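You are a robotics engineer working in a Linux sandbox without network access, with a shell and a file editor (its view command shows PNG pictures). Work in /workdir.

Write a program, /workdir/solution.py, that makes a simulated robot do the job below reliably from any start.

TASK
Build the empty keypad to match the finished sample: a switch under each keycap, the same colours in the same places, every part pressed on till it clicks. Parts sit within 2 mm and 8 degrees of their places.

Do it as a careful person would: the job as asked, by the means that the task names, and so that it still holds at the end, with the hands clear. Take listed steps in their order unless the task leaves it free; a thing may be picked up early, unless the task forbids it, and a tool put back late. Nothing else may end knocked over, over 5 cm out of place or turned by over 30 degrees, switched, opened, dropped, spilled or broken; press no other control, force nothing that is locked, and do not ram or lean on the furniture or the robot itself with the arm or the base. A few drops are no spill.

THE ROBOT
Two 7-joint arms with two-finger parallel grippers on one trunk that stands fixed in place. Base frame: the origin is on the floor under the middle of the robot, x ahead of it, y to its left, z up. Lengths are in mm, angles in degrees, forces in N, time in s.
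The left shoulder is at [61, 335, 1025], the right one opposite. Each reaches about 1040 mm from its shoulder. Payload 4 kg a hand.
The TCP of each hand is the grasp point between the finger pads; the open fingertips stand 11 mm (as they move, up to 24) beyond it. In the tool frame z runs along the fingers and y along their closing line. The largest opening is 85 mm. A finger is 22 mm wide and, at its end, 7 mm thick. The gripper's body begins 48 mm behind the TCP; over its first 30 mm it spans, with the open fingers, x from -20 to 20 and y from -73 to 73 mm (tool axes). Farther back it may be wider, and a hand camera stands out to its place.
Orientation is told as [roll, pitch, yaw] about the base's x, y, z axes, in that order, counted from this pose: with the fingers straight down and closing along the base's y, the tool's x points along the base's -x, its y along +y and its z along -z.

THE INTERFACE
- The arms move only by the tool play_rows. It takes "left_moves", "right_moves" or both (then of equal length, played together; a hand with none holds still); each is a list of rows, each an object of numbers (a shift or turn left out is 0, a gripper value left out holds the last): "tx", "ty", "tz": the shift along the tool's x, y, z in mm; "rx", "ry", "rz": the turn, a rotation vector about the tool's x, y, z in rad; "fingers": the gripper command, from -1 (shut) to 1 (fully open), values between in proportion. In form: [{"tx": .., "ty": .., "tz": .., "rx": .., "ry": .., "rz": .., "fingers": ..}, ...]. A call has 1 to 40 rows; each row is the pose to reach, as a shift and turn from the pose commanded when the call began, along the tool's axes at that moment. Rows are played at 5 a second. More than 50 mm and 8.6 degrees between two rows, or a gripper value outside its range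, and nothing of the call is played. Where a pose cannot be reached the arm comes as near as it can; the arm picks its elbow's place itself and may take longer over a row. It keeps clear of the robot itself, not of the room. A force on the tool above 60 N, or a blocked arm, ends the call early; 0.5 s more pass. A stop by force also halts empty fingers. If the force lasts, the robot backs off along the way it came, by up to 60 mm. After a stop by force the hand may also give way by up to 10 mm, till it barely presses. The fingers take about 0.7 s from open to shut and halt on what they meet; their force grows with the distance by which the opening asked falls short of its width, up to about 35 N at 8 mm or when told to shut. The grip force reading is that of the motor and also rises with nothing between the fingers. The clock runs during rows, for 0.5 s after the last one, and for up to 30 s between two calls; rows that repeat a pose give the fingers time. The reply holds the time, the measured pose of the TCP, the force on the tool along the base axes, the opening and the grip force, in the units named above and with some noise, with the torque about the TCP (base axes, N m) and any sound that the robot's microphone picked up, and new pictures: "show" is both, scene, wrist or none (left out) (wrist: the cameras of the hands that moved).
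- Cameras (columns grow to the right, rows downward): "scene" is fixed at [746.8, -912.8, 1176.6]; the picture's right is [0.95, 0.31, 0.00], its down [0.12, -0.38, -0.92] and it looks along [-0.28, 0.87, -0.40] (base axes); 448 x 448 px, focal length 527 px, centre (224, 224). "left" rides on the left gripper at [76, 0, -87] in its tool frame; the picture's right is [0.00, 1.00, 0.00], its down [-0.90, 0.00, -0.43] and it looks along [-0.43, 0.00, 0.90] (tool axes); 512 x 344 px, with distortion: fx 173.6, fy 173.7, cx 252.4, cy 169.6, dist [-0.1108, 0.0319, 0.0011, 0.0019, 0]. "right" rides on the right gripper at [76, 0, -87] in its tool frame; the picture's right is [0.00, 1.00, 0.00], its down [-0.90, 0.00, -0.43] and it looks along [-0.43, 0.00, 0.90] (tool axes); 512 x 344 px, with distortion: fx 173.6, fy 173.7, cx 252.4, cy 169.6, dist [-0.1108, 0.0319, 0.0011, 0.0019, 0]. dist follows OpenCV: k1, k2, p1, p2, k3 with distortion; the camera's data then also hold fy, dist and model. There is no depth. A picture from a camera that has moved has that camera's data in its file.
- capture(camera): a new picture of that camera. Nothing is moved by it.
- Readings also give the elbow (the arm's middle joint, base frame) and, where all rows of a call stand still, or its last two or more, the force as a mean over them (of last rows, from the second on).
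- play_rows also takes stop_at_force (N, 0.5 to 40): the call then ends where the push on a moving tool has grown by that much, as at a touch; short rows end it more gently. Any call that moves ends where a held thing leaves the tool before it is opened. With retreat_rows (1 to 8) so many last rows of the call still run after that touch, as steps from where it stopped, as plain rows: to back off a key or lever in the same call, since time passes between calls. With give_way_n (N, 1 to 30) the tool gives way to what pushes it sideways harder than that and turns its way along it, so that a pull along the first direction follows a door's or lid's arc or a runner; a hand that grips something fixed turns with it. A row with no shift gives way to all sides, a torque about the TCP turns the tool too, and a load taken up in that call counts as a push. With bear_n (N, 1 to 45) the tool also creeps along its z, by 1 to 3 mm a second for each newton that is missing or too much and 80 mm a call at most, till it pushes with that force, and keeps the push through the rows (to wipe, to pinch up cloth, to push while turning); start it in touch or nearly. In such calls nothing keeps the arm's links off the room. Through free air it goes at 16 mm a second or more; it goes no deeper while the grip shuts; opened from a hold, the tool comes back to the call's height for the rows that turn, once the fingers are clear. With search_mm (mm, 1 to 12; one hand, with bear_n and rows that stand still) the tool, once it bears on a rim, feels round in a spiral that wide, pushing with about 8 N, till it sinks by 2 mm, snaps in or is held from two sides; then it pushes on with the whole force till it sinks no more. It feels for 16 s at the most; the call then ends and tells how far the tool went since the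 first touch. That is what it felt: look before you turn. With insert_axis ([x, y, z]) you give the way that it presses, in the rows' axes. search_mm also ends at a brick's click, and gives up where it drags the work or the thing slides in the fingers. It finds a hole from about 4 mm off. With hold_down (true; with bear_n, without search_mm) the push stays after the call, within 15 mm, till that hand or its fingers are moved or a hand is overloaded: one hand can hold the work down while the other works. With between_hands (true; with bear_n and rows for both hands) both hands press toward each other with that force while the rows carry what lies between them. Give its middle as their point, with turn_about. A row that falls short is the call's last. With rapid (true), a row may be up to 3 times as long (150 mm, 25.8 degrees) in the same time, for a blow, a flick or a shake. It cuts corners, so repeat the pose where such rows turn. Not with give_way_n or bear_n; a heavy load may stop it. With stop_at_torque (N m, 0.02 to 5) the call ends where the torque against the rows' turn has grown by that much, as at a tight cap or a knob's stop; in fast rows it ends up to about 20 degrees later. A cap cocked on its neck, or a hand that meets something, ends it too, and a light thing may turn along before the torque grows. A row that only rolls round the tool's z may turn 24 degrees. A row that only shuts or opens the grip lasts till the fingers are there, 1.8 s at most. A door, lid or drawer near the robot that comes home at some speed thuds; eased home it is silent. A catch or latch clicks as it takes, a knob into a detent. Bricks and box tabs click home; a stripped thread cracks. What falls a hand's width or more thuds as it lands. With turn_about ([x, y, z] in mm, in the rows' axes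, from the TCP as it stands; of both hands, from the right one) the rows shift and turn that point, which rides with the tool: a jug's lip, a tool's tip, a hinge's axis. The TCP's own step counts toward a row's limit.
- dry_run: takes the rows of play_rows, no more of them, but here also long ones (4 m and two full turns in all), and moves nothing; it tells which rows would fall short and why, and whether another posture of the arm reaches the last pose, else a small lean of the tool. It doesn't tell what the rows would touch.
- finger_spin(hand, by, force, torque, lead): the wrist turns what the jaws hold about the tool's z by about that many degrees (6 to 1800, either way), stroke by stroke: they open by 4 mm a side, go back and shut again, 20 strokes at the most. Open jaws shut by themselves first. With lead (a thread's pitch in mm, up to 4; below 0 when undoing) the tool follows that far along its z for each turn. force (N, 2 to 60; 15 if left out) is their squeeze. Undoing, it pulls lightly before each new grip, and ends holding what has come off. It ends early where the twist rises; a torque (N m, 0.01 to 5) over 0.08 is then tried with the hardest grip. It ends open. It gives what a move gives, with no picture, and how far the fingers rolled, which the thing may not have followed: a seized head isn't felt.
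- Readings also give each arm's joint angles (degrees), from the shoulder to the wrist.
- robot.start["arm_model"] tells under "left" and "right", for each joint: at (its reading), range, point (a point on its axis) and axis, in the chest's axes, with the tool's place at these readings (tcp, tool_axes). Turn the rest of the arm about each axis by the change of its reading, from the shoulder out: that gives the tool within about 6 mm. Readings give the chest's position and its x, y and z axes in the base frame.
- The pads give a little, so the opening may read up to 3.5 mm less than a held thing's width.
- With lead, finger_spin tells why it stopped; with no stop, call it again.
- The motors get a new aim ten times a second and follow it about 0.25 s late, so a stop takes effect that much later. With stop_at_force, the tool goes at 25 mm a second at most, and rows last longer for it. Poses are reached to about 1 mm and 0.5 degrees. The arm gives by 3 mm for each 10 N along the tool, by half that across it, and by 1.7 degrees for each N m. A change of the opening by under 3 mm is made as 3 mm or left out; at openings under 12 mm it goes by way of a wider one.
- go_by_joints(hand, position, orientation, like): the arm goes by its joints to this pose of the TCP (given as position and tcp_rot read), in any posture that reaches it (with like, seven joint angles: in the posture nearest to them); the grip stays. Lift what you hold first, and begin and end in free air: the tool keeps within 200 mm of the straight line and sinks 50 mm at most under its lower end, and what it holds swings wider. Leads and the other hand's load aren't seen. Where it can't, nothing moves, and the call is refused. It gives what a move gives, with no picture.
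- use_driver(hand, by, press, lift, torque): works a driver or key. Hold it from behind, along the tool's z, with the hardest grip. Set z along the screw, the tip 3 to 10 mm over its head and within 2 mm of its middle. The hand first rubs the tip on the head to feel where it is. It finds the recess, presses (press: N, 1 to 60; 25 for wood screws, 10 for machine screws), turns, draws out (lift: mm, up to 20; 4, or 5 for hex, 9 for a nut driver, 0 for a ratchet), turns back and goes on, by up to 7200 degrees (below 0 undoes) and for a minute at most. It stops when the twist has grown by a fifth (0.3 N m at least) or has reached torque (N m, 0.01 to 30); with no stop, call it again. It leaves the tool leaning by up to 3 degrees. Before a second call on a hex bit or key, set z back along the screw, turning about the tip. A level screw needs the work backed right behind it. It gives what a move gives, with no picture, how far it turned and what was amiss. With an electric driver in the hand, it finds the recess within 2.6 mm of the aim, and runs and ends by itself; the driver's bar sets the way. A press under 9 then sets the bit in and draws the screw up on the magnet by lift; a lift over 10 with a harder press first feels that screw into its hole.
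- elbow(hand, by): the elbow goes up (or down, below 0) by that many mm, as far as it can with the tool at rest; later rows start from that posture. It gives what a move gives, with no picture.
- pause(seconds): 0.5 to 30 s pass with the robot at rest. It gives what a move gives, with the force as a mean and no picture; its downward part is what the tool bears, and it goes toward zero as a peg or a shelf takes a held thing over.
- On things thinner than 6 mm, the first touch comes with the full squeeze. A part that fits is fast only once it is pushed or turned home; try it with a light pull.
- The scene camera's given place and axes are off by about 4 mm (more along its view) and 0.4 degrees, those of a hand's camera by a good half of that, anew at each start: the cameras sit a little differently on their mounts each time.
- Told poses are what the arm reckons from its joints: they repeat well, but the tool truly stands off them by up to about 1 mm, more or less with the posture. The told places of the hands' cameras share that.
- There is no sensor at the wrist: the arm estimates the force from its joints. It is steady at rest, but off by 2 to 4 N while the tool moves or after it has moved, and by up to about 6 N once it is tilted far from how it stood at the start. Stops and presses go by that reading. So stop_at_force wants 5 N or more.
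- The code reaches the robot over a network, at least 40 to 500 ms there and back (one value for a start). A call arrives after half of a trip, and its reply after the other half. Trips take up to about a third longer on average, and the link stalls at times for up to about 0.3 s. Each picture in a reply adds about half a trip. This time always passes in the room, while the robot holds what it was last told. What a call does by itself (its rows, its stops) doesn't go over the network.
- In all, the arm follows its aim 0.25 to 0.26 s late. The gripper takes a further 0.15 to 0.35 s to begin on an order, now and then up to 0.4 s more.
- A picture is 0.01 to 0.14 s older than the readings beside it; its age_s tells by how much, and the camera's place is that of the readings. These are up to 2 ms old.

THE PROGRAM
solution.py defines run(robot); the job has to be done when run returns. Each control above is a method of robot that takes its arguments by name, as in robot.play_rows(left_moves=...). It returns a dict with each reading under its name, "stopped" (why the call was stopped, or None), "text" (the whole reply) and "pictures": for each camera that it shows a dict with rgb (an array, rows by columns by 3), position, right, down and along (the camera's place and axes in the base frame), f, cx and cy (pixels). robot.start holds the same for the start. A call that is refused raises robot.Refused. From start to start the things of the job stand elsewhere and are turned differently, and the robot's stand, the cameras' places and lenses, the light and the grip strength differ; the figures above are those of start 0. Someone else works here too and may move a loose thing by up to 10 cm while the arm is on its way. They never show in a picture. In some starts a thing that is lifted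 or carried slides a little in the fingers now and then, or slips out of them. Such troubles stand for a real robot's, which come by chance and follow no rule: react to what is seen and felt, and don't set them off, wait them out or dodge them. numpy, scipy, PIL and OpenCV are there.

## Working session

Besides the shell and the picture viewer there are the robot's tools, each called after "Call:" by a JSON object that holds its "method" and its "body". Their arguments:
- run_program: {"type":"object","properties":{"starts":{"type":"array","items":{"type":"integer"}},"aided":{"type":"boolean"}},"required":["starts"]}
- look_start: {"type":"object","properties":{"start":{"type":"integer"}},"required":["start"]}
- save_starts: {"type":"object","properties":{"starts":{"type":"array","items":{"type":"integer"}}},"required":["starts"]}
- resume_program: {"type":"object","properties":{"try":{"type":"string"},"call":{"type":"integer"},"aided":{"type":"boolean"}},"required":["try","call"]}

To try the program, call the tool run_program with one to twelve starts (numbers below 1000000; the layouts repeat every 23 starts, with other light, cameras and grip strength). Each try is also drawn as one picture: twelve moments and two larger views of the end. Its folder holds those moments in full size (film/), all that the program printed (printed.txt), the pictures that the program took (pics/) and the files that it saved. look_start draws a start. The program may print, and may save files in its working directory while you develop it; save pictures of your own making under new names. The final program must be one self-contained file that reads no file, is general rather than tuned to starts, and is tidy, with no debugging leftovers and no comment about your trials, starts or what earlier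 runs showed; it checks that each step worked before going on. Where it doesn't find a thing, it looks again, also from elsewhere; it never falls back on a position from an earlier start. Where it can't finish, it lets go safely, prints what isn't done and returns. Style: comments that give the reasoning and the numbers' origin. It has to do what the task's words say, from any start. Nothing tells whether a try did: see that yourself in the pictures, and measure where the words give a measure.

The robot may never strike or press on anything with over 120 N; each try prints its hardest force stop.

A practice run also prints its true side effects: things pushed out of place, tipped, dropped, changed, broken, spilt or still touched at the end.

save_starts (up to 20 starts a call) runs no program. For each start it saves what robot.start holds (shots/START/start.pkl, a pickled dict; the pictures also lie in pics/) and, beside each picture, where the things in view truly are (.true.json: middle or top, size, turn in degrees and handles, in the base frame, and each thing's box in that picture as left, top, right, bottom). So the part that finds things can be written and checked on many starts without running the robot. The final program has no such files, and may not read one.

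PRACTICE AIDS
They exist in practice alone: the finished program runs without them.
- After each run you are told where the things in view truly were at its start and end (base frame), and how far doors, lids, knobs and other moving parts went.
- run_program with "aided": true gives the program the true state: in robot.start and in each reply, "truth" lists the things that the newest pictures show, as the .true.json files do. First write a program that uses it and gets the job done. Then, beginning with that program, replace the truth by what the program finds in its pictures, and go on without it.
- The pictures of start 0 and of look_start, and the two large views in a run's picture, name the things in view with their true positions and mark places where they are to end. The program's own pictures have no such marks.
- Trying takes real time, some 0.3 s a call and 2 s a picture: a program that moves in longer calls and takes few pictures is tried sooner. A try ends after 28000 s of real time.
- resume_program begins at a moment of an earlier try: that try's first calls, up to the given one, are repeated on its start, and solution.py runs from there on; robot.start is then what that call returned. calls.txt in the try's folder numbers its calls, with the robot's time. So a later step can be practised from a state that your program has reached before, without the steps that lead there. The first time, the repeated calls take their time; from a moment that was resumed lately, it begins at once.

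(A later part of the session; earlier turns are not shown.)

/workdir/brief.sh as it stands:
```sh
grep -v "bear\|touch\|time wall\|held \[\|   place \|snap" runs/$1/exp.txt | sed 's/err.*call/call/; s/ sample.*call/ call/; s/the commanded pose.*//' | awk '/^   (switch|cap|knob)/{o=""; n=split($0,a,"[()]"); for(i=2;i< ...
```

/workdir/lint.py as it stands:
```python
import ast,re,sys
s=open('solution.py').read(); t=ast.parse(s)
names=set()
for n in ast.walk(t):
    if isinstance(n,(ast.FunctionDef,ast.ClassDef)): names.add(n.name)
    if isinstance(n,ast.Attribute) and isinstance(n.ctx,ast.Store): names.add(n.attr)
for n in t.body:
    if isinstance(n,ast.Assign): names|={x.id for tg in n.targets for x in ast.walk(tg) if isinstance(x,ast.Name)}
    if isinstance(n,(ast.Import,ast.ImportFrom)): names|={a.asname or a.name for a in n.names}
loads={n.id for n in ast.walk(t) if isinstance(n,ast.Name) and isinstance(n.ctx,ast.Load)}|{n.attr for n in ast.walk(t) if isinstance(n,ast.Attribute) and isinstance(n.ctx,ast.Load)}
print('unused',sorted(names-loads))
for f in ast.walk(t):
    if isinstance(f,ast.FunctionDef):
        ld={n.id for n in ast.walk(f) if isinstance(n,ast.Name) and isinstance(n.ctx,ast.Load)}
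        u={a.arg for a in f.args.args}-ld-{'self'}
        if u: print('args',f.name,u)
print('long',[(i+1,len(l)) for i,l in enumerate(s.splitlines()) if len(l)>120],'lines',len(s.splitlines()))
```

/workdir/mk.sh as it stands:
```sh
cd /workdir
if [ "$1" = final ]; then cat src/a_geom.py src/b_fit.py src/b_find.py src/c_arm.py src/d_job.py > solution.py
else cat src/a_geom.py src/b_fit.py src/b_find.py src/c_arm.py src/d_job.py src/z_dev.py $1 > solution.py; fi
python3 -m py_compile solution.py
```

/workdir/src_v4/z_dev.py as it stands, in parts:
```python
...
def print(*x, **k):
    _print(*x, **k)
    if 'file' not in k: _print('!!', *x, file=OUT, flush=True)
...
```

Call:
{"method": "run_program", "body": {"starts": [18,3]}}

```text
start 18: the program ran to its end; ended at 1386 s after 872 calls; force stops 0; side effects: none; picture: runs/028_start18/film.png
truly, at the start (base frame, mm): key switch middle [645.0, 191.0, 758.0], turned 93.0 degrees; key switch middle [643.0, 118.0, 758.0], turned 116.0 degrees; key switch middle [677.0, 314.0, 758.0], turned 112.0 degrees; key switch middle [668.0, 68.0, 758.0], turned -98.0 degrees; key switch middle [709.0, 121.0, 758.0], turned -149.0 degrees; key switch middle [666.0, 18.0, 758.0], turned -123.0 degrees; key switch middle [627.0, 9.0, 758.0], turned 93.0 degrees; key switch middle [701.0, 408.0, 758.0], turned 110.0 degrees; green keycap middle [653.0, -344.0, 756.0], turned 70.0 degrees; white keycap middle [634.0, -102.0, 756.0], turned -107.0 degrees; red keycap middle [732.0, -123.0, 756.0], turned 77.0 degrees; blue keycap middle [596.0, 85.0, 756.0], turned -33.0 degrees; orange keycap middle [580.0, 12.0, 756.0], turned 168.0 degrees; purple keycap middle [688.0, -145.0, 756.0], turned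 87.0 degrees; yellow keycap middle [635.0, -182.0, 756.0], turned -134.0 degrees; black keycap middle [631.0, -231.0, 756.0], turned -115.0 degrees
truly, at the end (base frame, mm): green keycap middle [769.0, 43.0, 780.0], turned 88.0 degrees; white keycap middle [768.0, 18.0, 780.0], turned -92.0 degrees; red keycap middle [767.0, -7.0, 780.0], turned 88.0 degrees; blue keycap middle [766.0, -31.0, 780.0], turned -3.0 degrees; orange keycap middle [727.0, 45.0, 780.0], turned 178.0 degrees; purple keycap middle [726.0, 20.0, 780.0], turned 177.0 degrees; yellow keycap middle [725.0, -5.0, 780.0], turned -2.0 degrees; black keycap middle [724.0, -30.0, 780.0], turned -92.0 degrees; gold knob middle [765.0, -64.0, 779.0], turned -167.0 degrees; silver knob middle [723.0, -63.0, 779.0], turned -169.0 degrees
Setback: a knob went on but would not click
Setback: a knob has been taken off again
Setback: a cap went on but would not click
Setback: a cap has been taken off again
Done: every part clicked into its place.

start 3: the program ran to its end; ended at 1495 s after 1107 calls; force stops 0; side effects: none; picture: runs/028_start3/film.png
truly, at the start (base frame, mm): key switch middle [691.0, 147.0, 758.0], turned 114.0 degrees; key switch middle [794.0, 146.0, 758.0], turned -43.0 degrees; key switch middle [625.0, 220.0, 758.0], turned -61.0 degrees; key switch middle [732.0, 394.0, 758.0], turned -75.0 degrees; key switch middle [639.0, 158.0, 758.0], turned -69.0 degrees; key switch middle [641.0, 289.0, 758.0], turned -147.0 degrees; key switch middle [724.0, 196.0, 758.0], turned -159.0 degrees; key switch middle [650.0, 324.0, 758.0], turned 80.0 degrees; green keycap middle [667.0, -9.0, 756.0], turned -120.0 degrees; white keycap middle [643.0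, 58.0, 756.0], turned 30.0 degrees; red keycap middle [632.0, -267.0, 756.0], turned -136.0 degrees; blue keycap middle [664.0, -121.0, 756.0], turned -167.0 degrees; orange keycap middle [581.0, -259.0, 756.0], turned -108.0 degrees; purple keycap middle [738.0, -124.0, 756.0], turned 140.0 degrees; yellow keycap middle [581.0, -125.0, 756.0], turned -46.0 degrees; black keycap middle [610.0, -191.0, 756.0], turned -101.0 degrees
truly, at the end (base frame, mm): green keycap middle [766.0, 42.0, 780.0], turned -94.0 degrees; white keycap middle [765.0, 18.0, 780.0], turned 87.0 degrees; red keycap middle [763.0, -7.0, 780.0], turned -94.0 degrees; blue keycap middle [762.0, -32.0, 780.0], turned 88.0 degrees; orange keycap middle [725.0, 45.0, 780.0], turned -94.0 degrees; purple keycap middle [723.0, 20.0, 780.0], turned 177.0 degrees; yellow keycap middle [722.0, -5.0, 780.0], turned 86.0 degrees; black keycap middle [720.0, -30.0, 780.0], turned -93.0 degrees; gold knob middle [760.0, -65.0, 779.0], turned 131.0 degrees; silver knob middle [718.0, -63.0, 779.0], turned -47.0 degrees; sample keypad middle [731.0, -247.0, 771.0], turned -83.0 degrees
Setback: a knob went on but would not click
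Setback: a knob has been taken off again
Setback: the right hand didn't get to [763. -31. 812.]: stopped in row 1 (right hand): the held thing left the tool; the commanded pose is now the measured one
Setback: a stray part has been put in the open
Setback: a cap went on but would not click
Setback: a cap has been taken off again
Setback: a tipped cap has been turned, and may have fallen either way
Setback: a tipped cap has been turned, and may have fallen either way
Done: every part clicked into its place.
```

```bash
cd /workdir; grep -n -B22 -A22 "held thing left" runs/028_start3/exp.txt | cut -c1-200 | head -90; sh brief.sh 028_start3 | tail -30
```

```text
163-   place 9 pad [745.59   7.03  -2.97] (8, 0, '0.22')
164-    touch [ 0.3 -0.6 13.1] F[ 0. -1.  0.]
165-     bear 5 [-0.6 -1.3  9.1] F[ 1. -1. -1.]
166-     bear 8 [-2.  -2.1  4.4] F[1. 1. 2.]
167-     bear 8 [-1.2 -2.1  4.3] F[-2.  0.  8.]
168-     bear 14 [-1.3 -2.   4.2] F[-0.  1. 12.]
169-     bear 20 [-1.3 -1.8  2.9] F[-1.  0. 18.]
170-     bear 26 [-1.3 -1.5  1. ] F[-1. -0. 23.]
171-     bear 0 [-2.1 -1.7  1.3] F[1. 0. 4.]
172-     bear 0 [-2.7 -1.1  2. ] F[ 1. -0. -0.]
173-    touch [-0.3 -0.1 20.8] F[-0. -2.  1.]
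174-     bear 18 [ 0.  -0.3 20.2] F[-2. -3. 16.]
175-     bear 28 [ 0.  -0.5 20. ] F[-1. -1. 25.]
176-      [call 400 t=674] ['heard: snap'] [720.65 -62.26 786.85] 7.0
177-     bear 36 [-0.3 -0.5 18.9] F[-4. -1. 35.]
178-     bear 0 [-0.9 -0.8 19.4] F[0. 1. 4.]
179-     bear 0 [-1.3 -2.1 19.7] F[ 0. -1.  1.]
180-  time wall 790 cpu 36 sim 677 [('look', 76, 95), ('move', 318, 614), ('sim', 0, 0)]
181-pick cap [ 663.36 -121.  ] 13 t0 right cost 4 az 13 lean 45 open 30 call 403 pic 76
182-   picked [ 663.78 -121.47] misfit 0.04 w 17.6 hang 2.4
183-   held [-0.26 -1.6  -0.  ] 0.08
184-   place 6 pad [744.42   6.19  -4.07] (7, 0, '0.10')
185:      [call 414 t=698] ['stopped in row 1 (right hand): the held thing left the tool; the commanded pose is now the measured one'] [762.34 -30.68 812.3 ] 0.0
186:!! Setback: the right hand didn't get to [763. -31. 812.]: stopped in row 1 (right hand): the held thing left the tool; the commanded pose is now the measured one
187-survey 3 pad [745.38   6.56  -4.27] sample [ 738.28 -229.9     6.76] err [array([-1.24,  3.34,  5.43,  0.62, -0.2 , -0.17]), array([-1.2 ,  2.86, -2.02,  0.43,  0.05, -0.34])] call 443
188-   switch 
189-   cap (667,-9 0.07) (632,-267 0.07) (738,-124 0.07) (581,-259 0.08) (581,-125 0.09) (609,-191 0.09) (644,59 0.15)
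190-   knob 
191-STRAY [750.    2.5 774. ] pic 103
192-   rough [750.    2.5 764. ] left 0.0 60 32.8
193-   got 17.6
194-    touch [-138.7   47.3  -19.1] F[ 1. -0.  3.]
195-   put down [624.  16. 750.] yaw -30 tilt 0
196-!! Setback: a stray part has been put in the open
197-survey 4 pad [745.74   6.57  -4.34] sample [ 738.23 -229.44    6.93] err [array([-1.24,  3.34,  5.43,  0.62, -0.2 , -0.17]), array([-1.2 ,  2.86, -2.02,  0.43,  0.05, -0.34])] call 510
198-   switch 
199-   cap (581,-259 0.07) (624,17 t180 0.07) (667,-8 0.08) (632,-267 0.08) (581,-125 0.08) (739,-124 0.08) (609,-190 0.10) (644,59 0.15)
200-   knob 
201-  time wall 977 cpu 52 sim 871 [('look', 115, 139), ('move', 380, 723), ('sim', 0, 0)]
202-pick cap [667.27  -8.44] 60 t0 right cost 4 az 60 lean 45 open 30 call 510 pic 115
203-   picked [666.91  -9.24] misfit 0.15 w 17.6 hang 2.2
204-   held [-0.44 -0.2  -0.  ] 0.10
205-   place 0 pad [744.79   6.3   -4.01] (3, 0, '0.04')
206-    touch [ 0.2 -0.   8.1] F[0. 1. 0.]
207-     bear 14 [ 0.6 -0.   7.9] F[-1. -0. 10.]
208-     bear 20 [0.7 0.  7.9] F[-2. -1. 17.]
--
240-     bear 0 [0.7 0.3 6.7] F[4. 1. 3.]
241-     bear 0 [0.7 0.3 6.8] F[0. 0. 2.]
242-  time wall 1118 cpu 53 sim 977 [('look', 124, 153), ('move', 441, 845), ('sim', 0, 0)]
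243-pick cap [ 581.42 -125.1 ] 44 t0 right cost 1 az 44 lean 45 open 30 call 580 pic 124
244-   picked [ 580.92 -125.77] misfit 0.06 w 17.6 hang 2.2
245-   held [-0.51 -0.83 -0.  ] 0.10
246-   place 1 pad [744.13   6.04  -3.74] (3, 0, '0.09')
247-    touch [0.1 0.1 6.6] F[0. 0. 0.]
248-     bear 14 [0.2 0.4 6.6] F[-2. -1. 12.]
249-     bear 20 [0.3 0.4 6.3] F[-2. -1. 18.]
250-     bear 26 [0.3 0.5 5.7] F[-2. -0. 23.]
251-     bear 0 [0.1 0.4 5.8] F[ 1. -0.  3.]
252-     bear 0 [-0.1  0.3  5.8] F[1. 1. 2.]
253-    touch [ 0.7  0.4 18.4] F[0. 0. 2.]
254-     bear 18 [ 0.8  0.6 18. ] F[-1. -1. 14.]
255-     bear 28 [ 1.   0.8 17.9] F[-3. -2. 27.]
256-     bear 36 [ 0.9  0.7 17.8] F[-3.  0. 34.]
257-     bear 44 [ 1.   0.7 17.8] F[-3. -1. 42.]
258-      [call 608 t=1016] ['stopped in row 3 (right hand): the arm was blocked (hand on something outside); the commanded pose is now the measured one'] [726.94  45.8  786.41] 7.4
259-     bear 51 [ 1.3  1.  18.4] F[-1.  0.  4.]
260-     bear 51 [ 0.3  1.7 17.5] F[-7. -2. 42.]
261-     bear 0 [-0.1  1.7 17.8] F[-1.  0.  7.]
262:      [call 611 t=1021] ['stopped in row 3 (right hand): the held thing left the tool; the commanded pose is now the measured one'] [725.81  46.17 786.45] 8.2
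263-     bear 0 [ 0.2  1.3 18.5] F[0. 2. 0.]
264-!! Setback: a cap went on but would not click
265-survey 5 pad [744.6    7.23  -3.86] sample [ 738.42 -230.      6.54] err [array([-1.24,  3.34,  5.43,  0.62, -0.2 , -0.17]), array([-1.2 ,  2.86, -2.02,  0.43,  0.05, -0.34])] call 640
266-   switch 
267-   cap (623,17 t180 0.07) (738,-124 0.07) (581,-259 0.08) (610,-191 0.09)
268-   knob 
269-TAKE OFF cap 1 call 640
270-   place 1 pad [744.2    8.    -3.73] (7, 0, '0.35')
271-    touch [-65.8   4.2 -15.8] F[-2. -2.  2.]
272-   put down [660.  52. 750.] yaw -60 tilt 0
273-!! Setback: a cap has been taken off again
274-survey 6 pad [744.52   6.94  -3.86] sample [ 738.15 -229.8     6.75] err [array([-1.24,  3.34,  5.43,  0.62, -0.2 , -0.17]), array([-1.2 ,  2.86, -2.02,  0.43,  0.05, -0.34])] call 681
275-   switch 
276-   cap (623,17 t180 0.06) (738,-124 0.07) (581,-259 0.08) (609,-191 0.09) (660,52 0.10)
277-   knob 
278-  time wall 1317 cpu 64 sim 1145 [('look', 152, 188), ('move', 510, 986), ('sim', 0, 0)]
279-pick cap [ 581.41 -259.18] 72 t0 right cost 2 az 72 lean 45 open 30 call 681 pic 152
280-   picked [ 580.65 -259.49] misfit 0.14 w 17.6 hang 3.2
281-   held [-0.25  0.64  0.  ] 0.09
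282-   place 1 pad [744.04   6.12  -3.66] (3, 0, '0.08')
      [call 258 t=435] ['stopped in row 3 (right hand): the arm was blocked (hand on something outside); 
!! Setback: a knob went on but would not click
survey 1 pad [747.64   6.96  -2.74] call 290 |s 0 |c 8 |k 1
TAKE OFF knob 8 call 290
   put down [660. -56. 750.] yaw 60 tilt 0
survey 2 pad [746.51   7.44  -3.04] call 331 |s 0 |c 8 |k 2
      [call 414 t=698] ['stopped in row 1 (right hand): the held thing left the tool; 
!! Setback: the right hand didn't get to [763. -31. 812.]: stopped in row 1 (right hand): the held thing left the tool; 
survey 3 pad [745.38   6.56  -4.27] call 443 |s 0 |c 7 |k 0
STRAY [750.    2.5 774. ] pic 103
   rough [750.    2.5 764. ] left 0.0 60 32.8
   got 17.6
   put down [624.  16. 750.] yaw -30 tilt 0
survey 4 pad [745.74   6.57  -4.34] call 510 |s 0 |c 8 (624,17 t180 0.07) |k 0
      [call 608 t=1016] ['stopped in row 3 (right hand): the arm was blocked (hand on something outside); 
      [call 611 t=1021] ['stopped in row 3 (right hand): the held thing left the tool; 
!! Setback: a cap went on but would not click
survey 5 pad [744.6    7.23  -3.86] call 640 |s 0 |c 4 (623,17 t180 0.07) |k 0
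TAKE OFF cap 1 call 640
   put down [660.  52. 750.] yaw -60 tilt 0
survey 6 pad [744.52   6.94  -3.86] call 681 |s 0 |c 5 (623,17 t180 0.06) |k 0
pick cap [623.36  16.88] 60 t180 right cost 3 az 60 lean 60 open 30 call 749 pic 161
   put down [624.   4. 750.] yaw 120 tilt 104
survey 7 pad [743.99   5.99  -3.42] call 788 |s 0 |c 2 (624,6 t104 0.08) |k 0
   put down [660. -56. 750.] yaw 60 tilt 0
pick cap [623.95   6.26] 119 t104 left cost 5 az -61 lean 60 open 30 call 820 pic 178
   put down [624.   4. 750.] yaw 240 tilt 0
survey 8 pad [743.1    6.56  -3.34] call 859 |s 0 |c 1 |k 0
pick cap [625.47   7.9 ] 59 t0 right cost 1 az 59 lean 45 open 30 call 859 pic 191
!! Done: every part clicked into its place.
```

View /workdir/runs/028_start3/film.png

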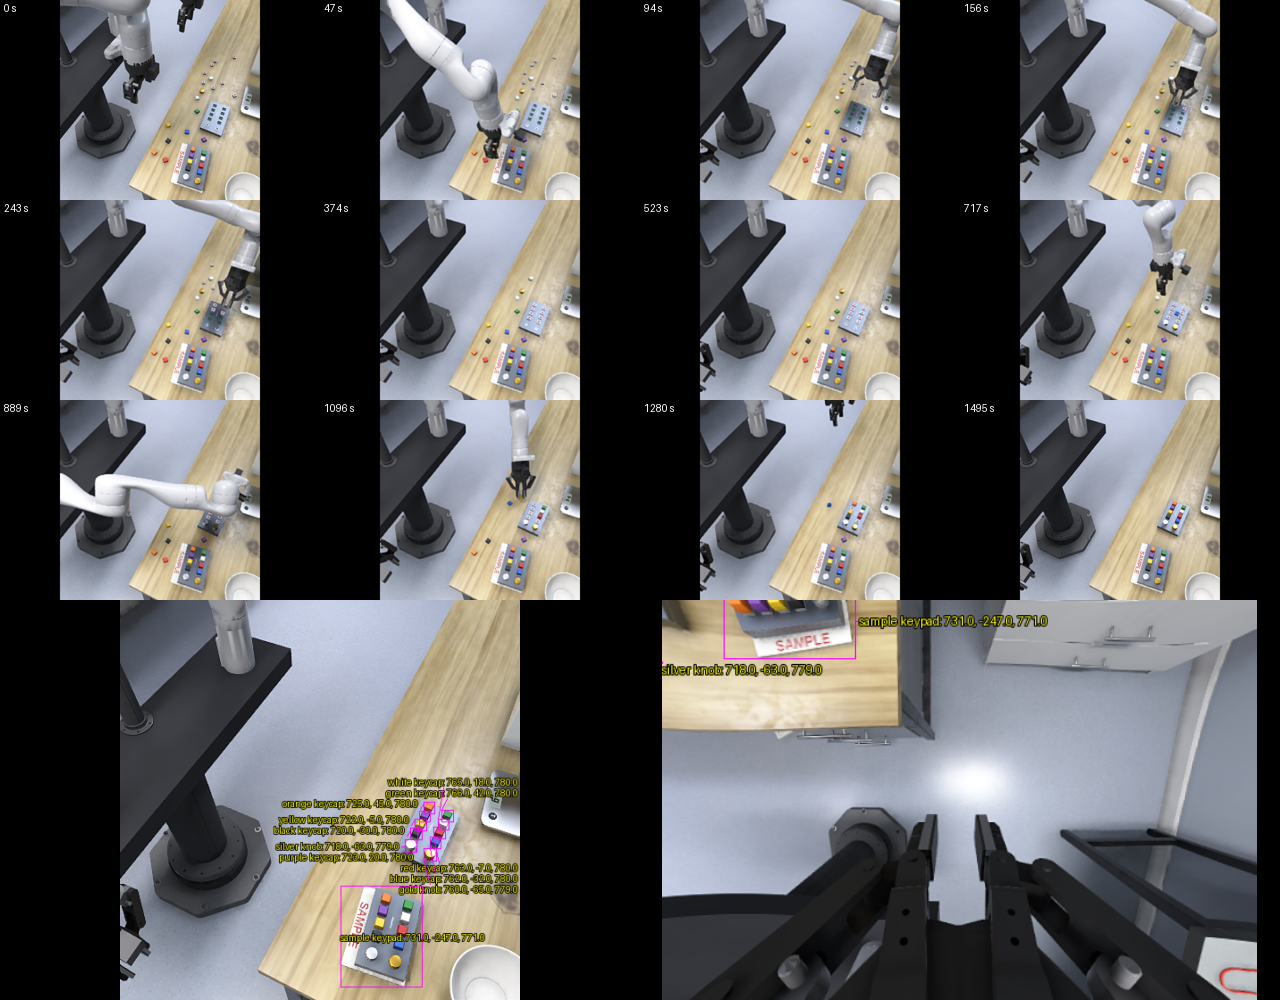

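```bash
cd /workdir; sh mk.sh final; python3 lint.py; rm -rf src_v5; cp -r src src_v5; diff -r src_v4 src; wc -l solution.py; awk 'length>120' solution.py
```

```text
unused ['__init__', 'run']
long [] lines 1387
diff -r src_v4/b_find.py src/b_find.py
24,26c24,29
< def tint_at(tints, point):
<     """Median tint of a map within 4 mm of a point."""
<     return np.nanmedian(tints[np.linalg.norm(MAP_GRID - point[:2], axis=2) < 4], 0)
---
> def tint_at(views, point):
>     """Tint of a level face within 3 mm of a point; NaN if no view shows it.
> 
>     Glare only adds light, and may do so in most of the views, so the darkest one is the truest."""
>     face = point + np.mgrid[-3:4:2, -3:4:2, :1].T[0]
>     return np.fmin.reduce([np.median(view.sample(view.tint(view.rgb), face), (0, 1)) for view in views])
262c265
<                 np.median([s.tint() for s in seen], 0), misfit)
---
>                 np.min([s.tint() for s in seen], 0), misfit)        # the darkest, as in tint_at
diff -r src_v4/c_arm.py src/c_arm.py
73,74c73
<         rows = self.rows_to(nib, azimuth, lean, step)
<         if len(rows) > 40:                      # a call takes 40 rows at most
---
>         if len(self.rows_to(nib, azimuth, lean, step)) > 40:        # a call takes 40 rows at most
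78,82c77,86
<         self.play(rows if width is None else [dict(row, fingers=width / 42.5 - 1) for row in rows], **options)
<         askew = np.linalg.norm(spin_of(self.axes.T @ leaning(azimuth, lean)))
<         if self.stopped or np.linalg.norm(self.nib - nib) > 9 or askew > 4:     # long moves end up to 6 mm off
<             raise Setback(f"the {self.hand} hand didn't get to {nib.round()}: {self.stopped or 'out of reach'}")
<         self.azimuth, self.lean = azimuth, lean
---
>         fingers = {} if width is None else {"fingers": width / 42.5 - 1}
>         for attempt in range(2):                # rows count from the commanded pose, which a push leaves behind
>             self.play([{**row, **fingers} for row in self.rows_to(nib, azimuth, lean, step)], **options)
>             if self.stopped:
>                 break
>             askew = np.linalg.norm(spin_of(self.axes.T @ leaning(azimuth, lean)))
>             if np.linalg.norm(self.nib - nib) < 9 and askew < 4:    # long moves end up to 6 mm off
>                 self.azimuth, self.lean = azimuth, lean
>                 return
>         raise Setback(f"the {self.hand} hand didn't get to {nib.round()}: {self.stopped or 'out of reach'}")
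diff -r src_v4/d_job.py src/d_job.py
78a79
>         self.unseated = None                    # (part, place): let go of there, but not clicked in
82c83
<         self.refused = []                       # (place, tint): went on there, but wouldn't click
---
>         self.refused = []                       # (place, foot): the part put back here wouldn't click there
130,131c131,133
<             colours = bench_map(views, SAMPLE_TOP)
<             self.wanted = [tint_at(colours, place) for place in on_pad(sample, PLACES)]
---
>             self.wanted = [tint_at(views, top) for top in on_pad(sample, PLACES, SAMPLE_TOP)]
>             if np.isnan(self.wanted).any():
>                 raise Setback("the sample's colours are not all to be seen")
147c149
<                          + sum(k == place and tint_gap(part.tint, tint) < 0.1 for k, tint in self.refused) / 5
---
>                          + sum(k == place and np.linalg.norm(part.foot - at) < 12 for k, at in self.refused) / 5
244a247,250
>     def able(self, place):
>         """The arms that can work at a place."""
>         return [arm for arm in self.arms if self.approach(arm, place) is not None]
> 
266c272
<         able = {place: [arm for arm in self.arms if self.approach(arm, place) is not None] for part, place in pairs}
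---
>         able = {place: self.able(place) for part, place in pairs}
296c302
<         # Glare and the other hand's camera make one cap's tint differ by up to 0.45.
---
>         # Glare and the other hand's camera make one cap's tint differ by up to 0.4.
429c435
<         self.held = None
---
>         self.held, self.unseated = None, (part, place)
432,436c438,439
<         if arm.clicks == clicks:
<             self.refused.append((place, part.tint))
<             self.take_off(arm, part, site)
<             raise Setback(f"a {kind} went on but would not click")
<         self.built[place] = kind
---
>         if arm.clicks > clicks:
>             self.built[place], self.unseated = kind, None
437a441,442
>         if self.unseated:
>             raise Setback(f"a {kind} went on but would not click")
451,457c456,468
<     def take_off(self, arm, part, site):
<         part.foot, part.yaw = site + SEAT[part.kind] * UP, arm.azimuth
<         arm.move([*site[:2], PLATE_Z + 28], step=8)
<         arm.fingers(WIDTH[part.kind] + 8)
<         arm.move(nib_for(part, arm.azimuth, LEAN) + UP, step=5, stop_at_force=8)
<         arm.fingers(0)
<         self.held = Held(arm, part)
---
>     def take_off(self, part, place):
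>         """Put a part that wouldn't click back on the bench: it may be the wrong one."""
>         for arm in self.able(place)[:1]:
>             self.use(arm)
>             arm.fingers(WIDTH[part.kind] + 7)
>             part.yaw = wrap(self.pad[2] + self.approach(arm, place))
>             part.foot = self.sight_place(arm, place, part.yaw) + (SEAT[part.kind] + 1) * UP
>             self.unseated = None
>             self.grasp(part, arm, part.yaw, WIDTH[part.kind] + 7, tolerance=1.3)
>             arm.move(arm.nib + 15 * UP, step=5)
>             self.put_down([arm])
>             self.refused.append((place, self.parts[-1].foot))
>             raise Setback(f"a {part.kind} has been taken off again")
473a485,486
>         if self.unseated:
>             self.take_off(*self.unseated)
1387 solution.py
```

Call:
{"method": "run_program", "body": {"starts": [41,50,51,52,53,54]}}

```text
start 41: the program ran to its end; ended at 1307 s after 783 calls; force stops 0; side effects: none; picture: runs/029_start41/film.png
truly, at the start (base frame, mm): key switch middle [645.0, 191.0, 758.0], turned 93.0 degrees; key switch middle [643.0, 118.0, 758.0], turned 117.0 degrees; key switch middle [677.0, 314.0, 758.0], turned 112.0 degrees; key switch middle [668.0, 68.0, 758.0], turned -98.0 degrees; key switch middle [709.0, 122.0, 758.0], turned -149.0 degrees; key switch middle [666.0, 19.0, 758.0], turned -123.0 degrees; key switch middle [627.0, 9.0, 758.0], turned 93.0 degrees; key switch middle [701.0, 408.0, 758.0], turned 110.0 degrees; green keycap middle [653.0, -344.0, 756.0], turned 70.0 degrees; white keycap middle [634.0, -102.0, 756.0], turned -107.0 degrees; red keycap middle [732.0, -123.0, 756.0], turned 77.0 degrees; blue keycap middle [596.0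, 85.0, 756.0], turned -33.0 degrees; orange keycap middle [580.0, 12.0, 756.0], turned 168.0 degrees; purple keycap middle [688.0, -145.0, 756.0], turned 87.0 degrees; yellow keycap middle [635.0, -182.0, 756.0], turned -134.0 degrees; black keycap middle [631.0, -231.0, 756.0], turned -115.0 degrees
truly, at the end (base frame, mm): green keycap middle [767.0, 44.0, 780.0], turned 90.0 degrees; white keycap middle [767.0, 19.0, 780.0], turned -91.0 degrees; red keycap middle [767.0, -6.0, 780.0], turned 90.0 degrees; blue keycap middle [767.0, -31.0, 780.0], turned 0.0 degrees; orange keycap middle [725.0, 44.0, 780.0], turned -179.0 degrees; purple keycap middle [725.0, 19.0, 780.0], turned 180.0 degrees; yellow keycap middle [725.0, -6.0, 780.0], turned -89.0 degrees; black keycap middle [725.0, -31.0, 780.0], turned -86.0 degrees; gold knob middle [767.0, -64.0, 779.0], turned -163.0 degrees; silver knob middle [725.0, -64.0, 779.0], turned 178.0 degrees
Setback: the right hand didn't get to [672.  -8. 812.]: stopped in row 8 (right hand): the held thing left the tool; the commanded pose is now the measured one
Setback: a tipped cap has been turned, and may have fallen either way
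Setback: a tipped cap has been turned, and may have fallen either way
Done: every part clicked into its place.

start 50: the program ran to its end; ended at 850 s after 534 calls; force stops 0; side effects: none; picture: runs/029_start50/film.png
truly, at the start (base frame, mm): key switch middle [638.0, 296.0, 758.0], turned 37.0 degrees; key switch middle [652.0, 231.0, 758.0], turned 51.0 degrees; key switch middle [717.0, 339.0, 758.0], turned 9.0 degrees; key switch middle [674.0, 276.0, 758.0], turned 163.0 degrees; key switch middle [569.0, 195.0, 758.0], turned -1.0 degrees; key switch middle [556.0, 321.0, 758.0], turned -127.0 degrees; key switch middle [662.0, 470.0, 758.0], turned 18.0 degrees; key switch middle [563.0, 254.0, 758.0], turned 135.0 degrees; green keycap middle [595.0, -203.0, 756.0], turned 104.0 degrees; white keycap middle [685.0, -266.0, 756.0], turned -27.0 degrees; red keycap middle [583.0, -263.0, 756.0], turned 145.0 degrees; blue keycap middle [620.0, 35.0, 756.0], turned 37.0 degrees; orange keycap middle [625.0, -50.0, 756.0], turned -72.0 degrees; purple keycap middle [561.0, -150.0, 756.0], turned -79.0 degrees; yellow keycap middle [610.0, 99.0, 756.0], turned -94.0 degrees; black keycap middle [534.0, -24.0, 756.0], turned 121.0 degrees
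truly, at the end (base frame, mm): key switch middle [679.0, 93.0, 771.0], turned 1.0 degrees; white keycap middle [720.0, 119.0, 780.0], turned -89.0 degrees; red keycap middle [721.0, 94.0, 780.0], turned 92.0 degrees; blue keycap middle [721.0, 69.0, 780.0], turned 1.0 degrees; orange keycap middle [678.0, 143.0, 780.0], turned -178.0 degrees; yellow keycap middle [679.0, 93.0, 780.0], turned -179.0 degrees; black keycap middle [679.0, 68.0, 780.0], turned 90.0 degrees; gold knob middle [722.0, 36.0, 779.0], turned -11.0 degrees; silver knob middle [680.0, 35.0, 779.0], turned 1.0 degrees
Done: every part clicked into its place.

start 51: the program ran to its end; ended at 864 s after 579 calls; force stops 0; side effects: none; picture: runs/029_start51/film.png
truly, at the start (base frame, mm): key switch middle [593.0, 163.0, 758.0], turned 97.0 degrees; key switch middle [662.0, 346.0, 758.0], turned 25.0 degrees; key switch middle [563.0, 248.0, 758.0], turned 178.0 degrees; key switch middle [538.0, 110.0, 758.0], turned -161.0 degrees; key switch middle [656.0, 253.0, 758.0], turned -49.0 degrees; key switch middle [609.0, 15.0, 758.0], turned -158.0 degrees; key switch middle [652.0, 468.0, 758.0], turned -68.0 degrees; key switch middle [612.0, 276.0, 758.0], turned 123.0 degrees; green keycap middle [562.0, 47.0, 756.0], turned 10.0 degrees; white keycap middle [581.0, 116.0, 756.0], turned -72.0 degrees; red keycap middle [547.0, -321.0, 756.0], turned 11.0 degrees; blue keycap middle [552.0, -23.0, 756.0], turned 127.0 degrees; orange keycap middle [554.0, -120.0, 756.0], turned -76.0 degrees; purple keycap middle [542.0, -184.0, 756.0], turned 18.0 degrees; yellow keycap middle [737.0, -316.0, 756.0], turned 38.0 degrees; black keycap middle [628.0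, -192.0, 756.0], turned 46.0 degrees
truly, at the end (base frame, mm): key switch middle [678.0, 24.0, 771.0], turned 88.0 degrees; green keycap middle [722.0, 98.0, 780.0], turned -1.0 degrees; white keycap middle [721.0, 73.0, 780.0], turned -91.0 degrees; red keycap middle [721.0, 48.0, 780.0], turned 0.0 degrees; blue keycap middle [720.0, 23.0, 780.0], turned 88.0 degrees; orange keycap middle [680.0, 99.0, 780.0], turned -91.0 degrees; purple keycap middle [679.0, 74.0, 780.0], turned -2.0 degrees; yellow keycap middle [679.0, 49.0, 780.0], turned 89.0 degrees; black keycap middle [678.0, 24.0, 780.0], turned -2.0 degrees; gold knob middle [719.0, -10.0, 779.0], turned 166.0 degrees; silver knob middle [677.0, -9.0, 779.0], turned 16.0 degrees
Done: every part clicked into its place.

start 52: the program ran to its end; ended at 886 s after 570 calls; force stops 0; side effects: none; picture: runs/029_start52/film.png
truly, at the start (base frame, mm): key switch middle [669.0, 255.0, 758.0], turned 75.0 degrees; key switch middle [724.0, 262.0, 758.0], turned -1.0 degrees; key switch middle [794.0, 312.0, 758.0], turned -50.0 degrees; key switch middle [751.0, 363.0, 758.0], turned 106.0 degrees; key switch middle [580.0, 91.0, 758.0], turned 65.0 degrees; key switch middle [640.0, 136.0, 758.0], turned -3.0 degrees; key switch middle [689.0, 356.0, 758.0], turned 145.0 degrees; key switch middle [623.0, 264.0, 758.0], turned 158.0 degrees; green keycap middle [692.0, -76.0, 756.0], turned 7.0 degrees; white keycap middle [790.0, -77.0, 756.0], turned 93.0 degrees; red keycap middle [590.0, -263.0, 756.0], turned 68.0 degrees; blue keycap middle [749.0, -66.0, 756.0], turned 179.0 degrees; orange keycap middle [677.0, -15.0, 756.0], turned 79.0 degrees;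 purple keycap middle [604.0, -78.0, 756.0], turned -148.0 degrees; yellow keycap middle [587.0, -22.0, 756.0], turned 69.0 degrees; black keycap middle [640.0, -276.0, 756.0], turned -119.0 degrees
truly, at the end (base frame, mm): key switch middle [768.0, 71.0, 771.0], turned 91.0 degrees; green keycap middle [767.0, 96.0, 780.0], turned -88.0 degrees; white keycap middle [768.0, 71.0, 780.0], turned 92.0 degrees; red keycap middle [769.0, 46.0, 780.0], turned 2.0 degrees; blue keycap middle [770.0, 21.0, 780.0], turned -180.0 degrees; orange keycap middle [725.0, 94.0, 780.0], turned 1.0 degrees; purple keycap middle [726.0, 69.0, 780.0], turned -179.0 degrees; yellow keycap middle [727.0, 44.0, 780.0], turned 1.0 degrees; black keycap middle [728.0, 19.0, 780.0], turned -179.0 degrees; gold knob middle [771.0, -12.0, 779.0], turned -29.0 degrees; silver knob middle [729.0, -14.0, 779.0], turned -65.0 degrees
Done: every part clicked into its place.

start 53: the program ran to its end; ended at 1020 s after 622 calls; force stops 0; side effects: none; picture: runs/029_start53/film.png
truly, at the start (base frame, mm): key switch middle [716.0, 297.0, 758.0], turned -135.0 degrees; key switch middle [740.0, 107.0, 758.0], turned 108.0 degrees; key switch middle [670.0, 25.0, 758.0], turned 163.0 degrees; key switch middle [701.0, 417.0, 758.0], turned 123.0 degrees; key switch middle [606.0, 57.0, 758.0], turned -178.0 degrees; key switch middle [655.0, -17.0, 758.0], turned -60.0 degrees; key switch middle [776.0, 205.0, 758.0], turned 120.0 degrees; key switch middle [595.0, 403.0, 758.0], turned 169.0 degrees; green keycap middle [602.0, -302.0, 756.0], turned 63.0 degrees; white keycap middle [627.0, -162.0, 756.0], turned 152.0 degrees; red keycap middle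 [581.0, -176.0, 756.0], turned -176.0 degrees; blue keycap middle [581.0, -44.0, 756.0], turned -15.0 degrees; orange keycap middle [638.0, -92.0, 756.0], turned -138.0 degrees; purple keycap middle [575.0, -108.0, 756.0], turned -140.0 degrees; yellow keycap middle [674.0, 146.0, 756.0], turned -111.0 degrees; black keycap middle [638.0, -255.0, 756.0], turned -134.0 degrees
truly, at the end (base frame, mm): key switch middle [768.0, -7.0, 771.0], turned -180.0 degrees; key switch middle [726.0, -32.0, 771.0], turned 90.0 degrees; key switch middle [768.0, -32.0, 771.0], turned 179.0 degrees; key switch middle [726.0, 43.0, 771.0], turned 180.0 degrees; key switch middle [726.0, 18.0, 771.0], turned 180.0 degrees; green keycap middle [768.0, 43.0, 780.0], turned 90.0 degrees; white keycap middle [768.0, 18.0, 780.0], turned -180.0 degrees; red keycap middle [768.0, -7.0, 780.0], turned -90.0 degrees; blue keycap middle [768.0, -32.0, 780.0], turned 0.0 degrees; orange keycap middle [726.0, 43.0, 780.0], turned -90.0 degrees; purple keycap middle [726.0, 18.0, 780.0], turned -90.0 degrees; yellow keycap middle [726.0, -7.0, 780.0], turned -89.0 degrees; black keycap middle [726.0, -32.0, 780.0], turned -89.0 degrees; gold knob middle [768.0, -65.0, 779.0], turned -95.0 degrees; silver knob middle [726.0, -65.0, 779.0], turned 74.0 degrees
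Setback: the fingers shut to 0.0 mm on a switch
Done: every part clicked into its place.

start 54: the program ran to its end; ended at 766 s after 566 calls; force stops 0; side effects: none; picture: runs/029_start54/film.png
truly, at the start (base frame, mm): key switch middle [595.0, 106.0, 758.0], turned 20.0 degrees; key switch middle [668.0, 88.0, 758.0], turned -69.0 degrees; key switch middle [707.0, 277.0, 758.0], turned -134.0 degrees; key switch middle [633.0, 14.0, 758.0], turned -100.0 degrees; key switch middle [796.0, 339.0, 758.0], turned 165.0 degrees; key switch middle [666.0, 282.0, 758.0], turned -104.0 degrees; key switch middle [728.0, 207.0, 758.0], turned 17.0 degrees; key switch middle [591.0, 342.0, 758.0], turned -161.0 degrees; green keycap middle [744.0, -315.0, 756.0], turned 94.0 degrees; white keycap middle [577.0, -256.0, 756.0], turned -147.0 degrees; red keycap middle [643.0, -273.0, 756.0], turned 8.0 degrees; blue keycap middle [600.0, -124.0, 756.0], turned 64.0 degrees; orange keycap middle [639.0, -88.0, 756.0], turned 79.0 degrees; purple keycap middle [676.0, -100.0, 756.0], turned -168.0 degrees; yellow keycap middle [620.0, -24.0, 756.0], turned 17.0 degrees; black keycap middle [583.0, -76.0, 756.0], turned 123.0 degrees
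truly, at the end (base frame, mm): key switch middle [768.0, 98.0, 771.0], turned 0.0 degrees; key switch middle [726.0, 22.0, 771.0], turned -90.0 degrees; key switch middle [726.0, 47.0, 771.0], turned 180.0 degrees; green keycap middle [768.0, 98.0, 780.0], turned 90.0 degrees; white keycap middle [768.0, 73.0, 780.0], turned -179.0 degrees; red keycap middle [768.0, 48.0, 780.0], turned 1.0 degrees; blue keycap middle [768.0, 23.0, 780.0], turned 0.0 degrees; orange keycap middle [726.0, 97.0, 780.0], turned 0.0 degrees; purple keycap middle [726.0, 72.0, 780.0], turned -179.0 degrees; yellow keycap middle [726.0, 47.0, 780.0], turned 0.0 degrees; black keycap middle [726.0, 22.0, 780.0], turned 91.0 degrees; gold knob middle [768.0, -10.0, 779.0], turned 43.0 degrees; silver knob middle [726.0, -11.0, 779.0], turned -148.0 degrees
Done: every part clicked into its place.
```

```bash
cd /workdir; ls runs/029_start50/film; cmp solution.py runs/029_start50/solution.py && echo same
```

```text
00_0s.png
01_36s.png
02_60s.png
03_102s.png
04_162s.png
05_202s.png
06_280s.png
07_349s.png
08_482s.png
09_663s.png
10_736s.png
11_850s.png
same
```

View /workdir/runs/029_start50/film.png

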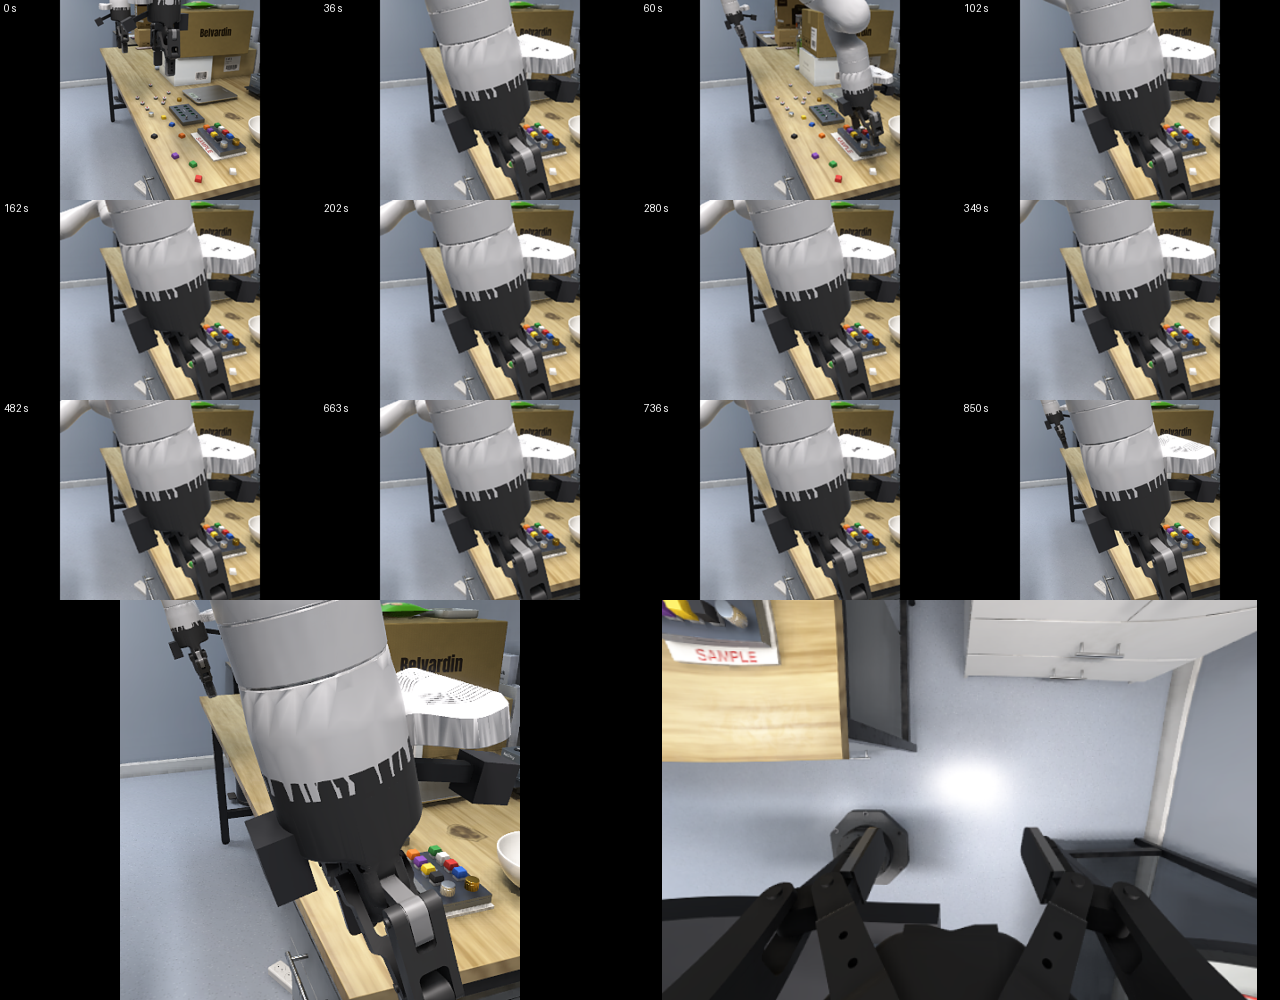

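```bash
cd /workdir; python3 - <<'E'
import glob,os,cv2,numpy as np
fs=sorted(glob.glob('runs/029_start50/pics/*.png'),key=lambda f:int(os.path.basename(f).split('_')[0]))
print(len(fs),fs[-8:])
ims=[cv2.resize(cv2.imread(f),(640,430)) for f in fs[-6:]]
cv2.imwrite('v/s50_last.png',np.vstack([np.hstack(ims[k:k+2]) for k in (0,2,4)]))
E
```

```text
77 ['runs/029_start50/pics/512_left.png', 'runs/029_start50/pics/516_left.png', 'runs/029_start50/pics/528_left.png', 'runs/029_start50/pics/535_left.png', 'runs/029_start50/pics/538_left.png', 'runs/029_start50/pics/552_left.png', 'runs/029_start50/pics/559_left.png', 'runs/029_start50/pics/562_left.png']
```

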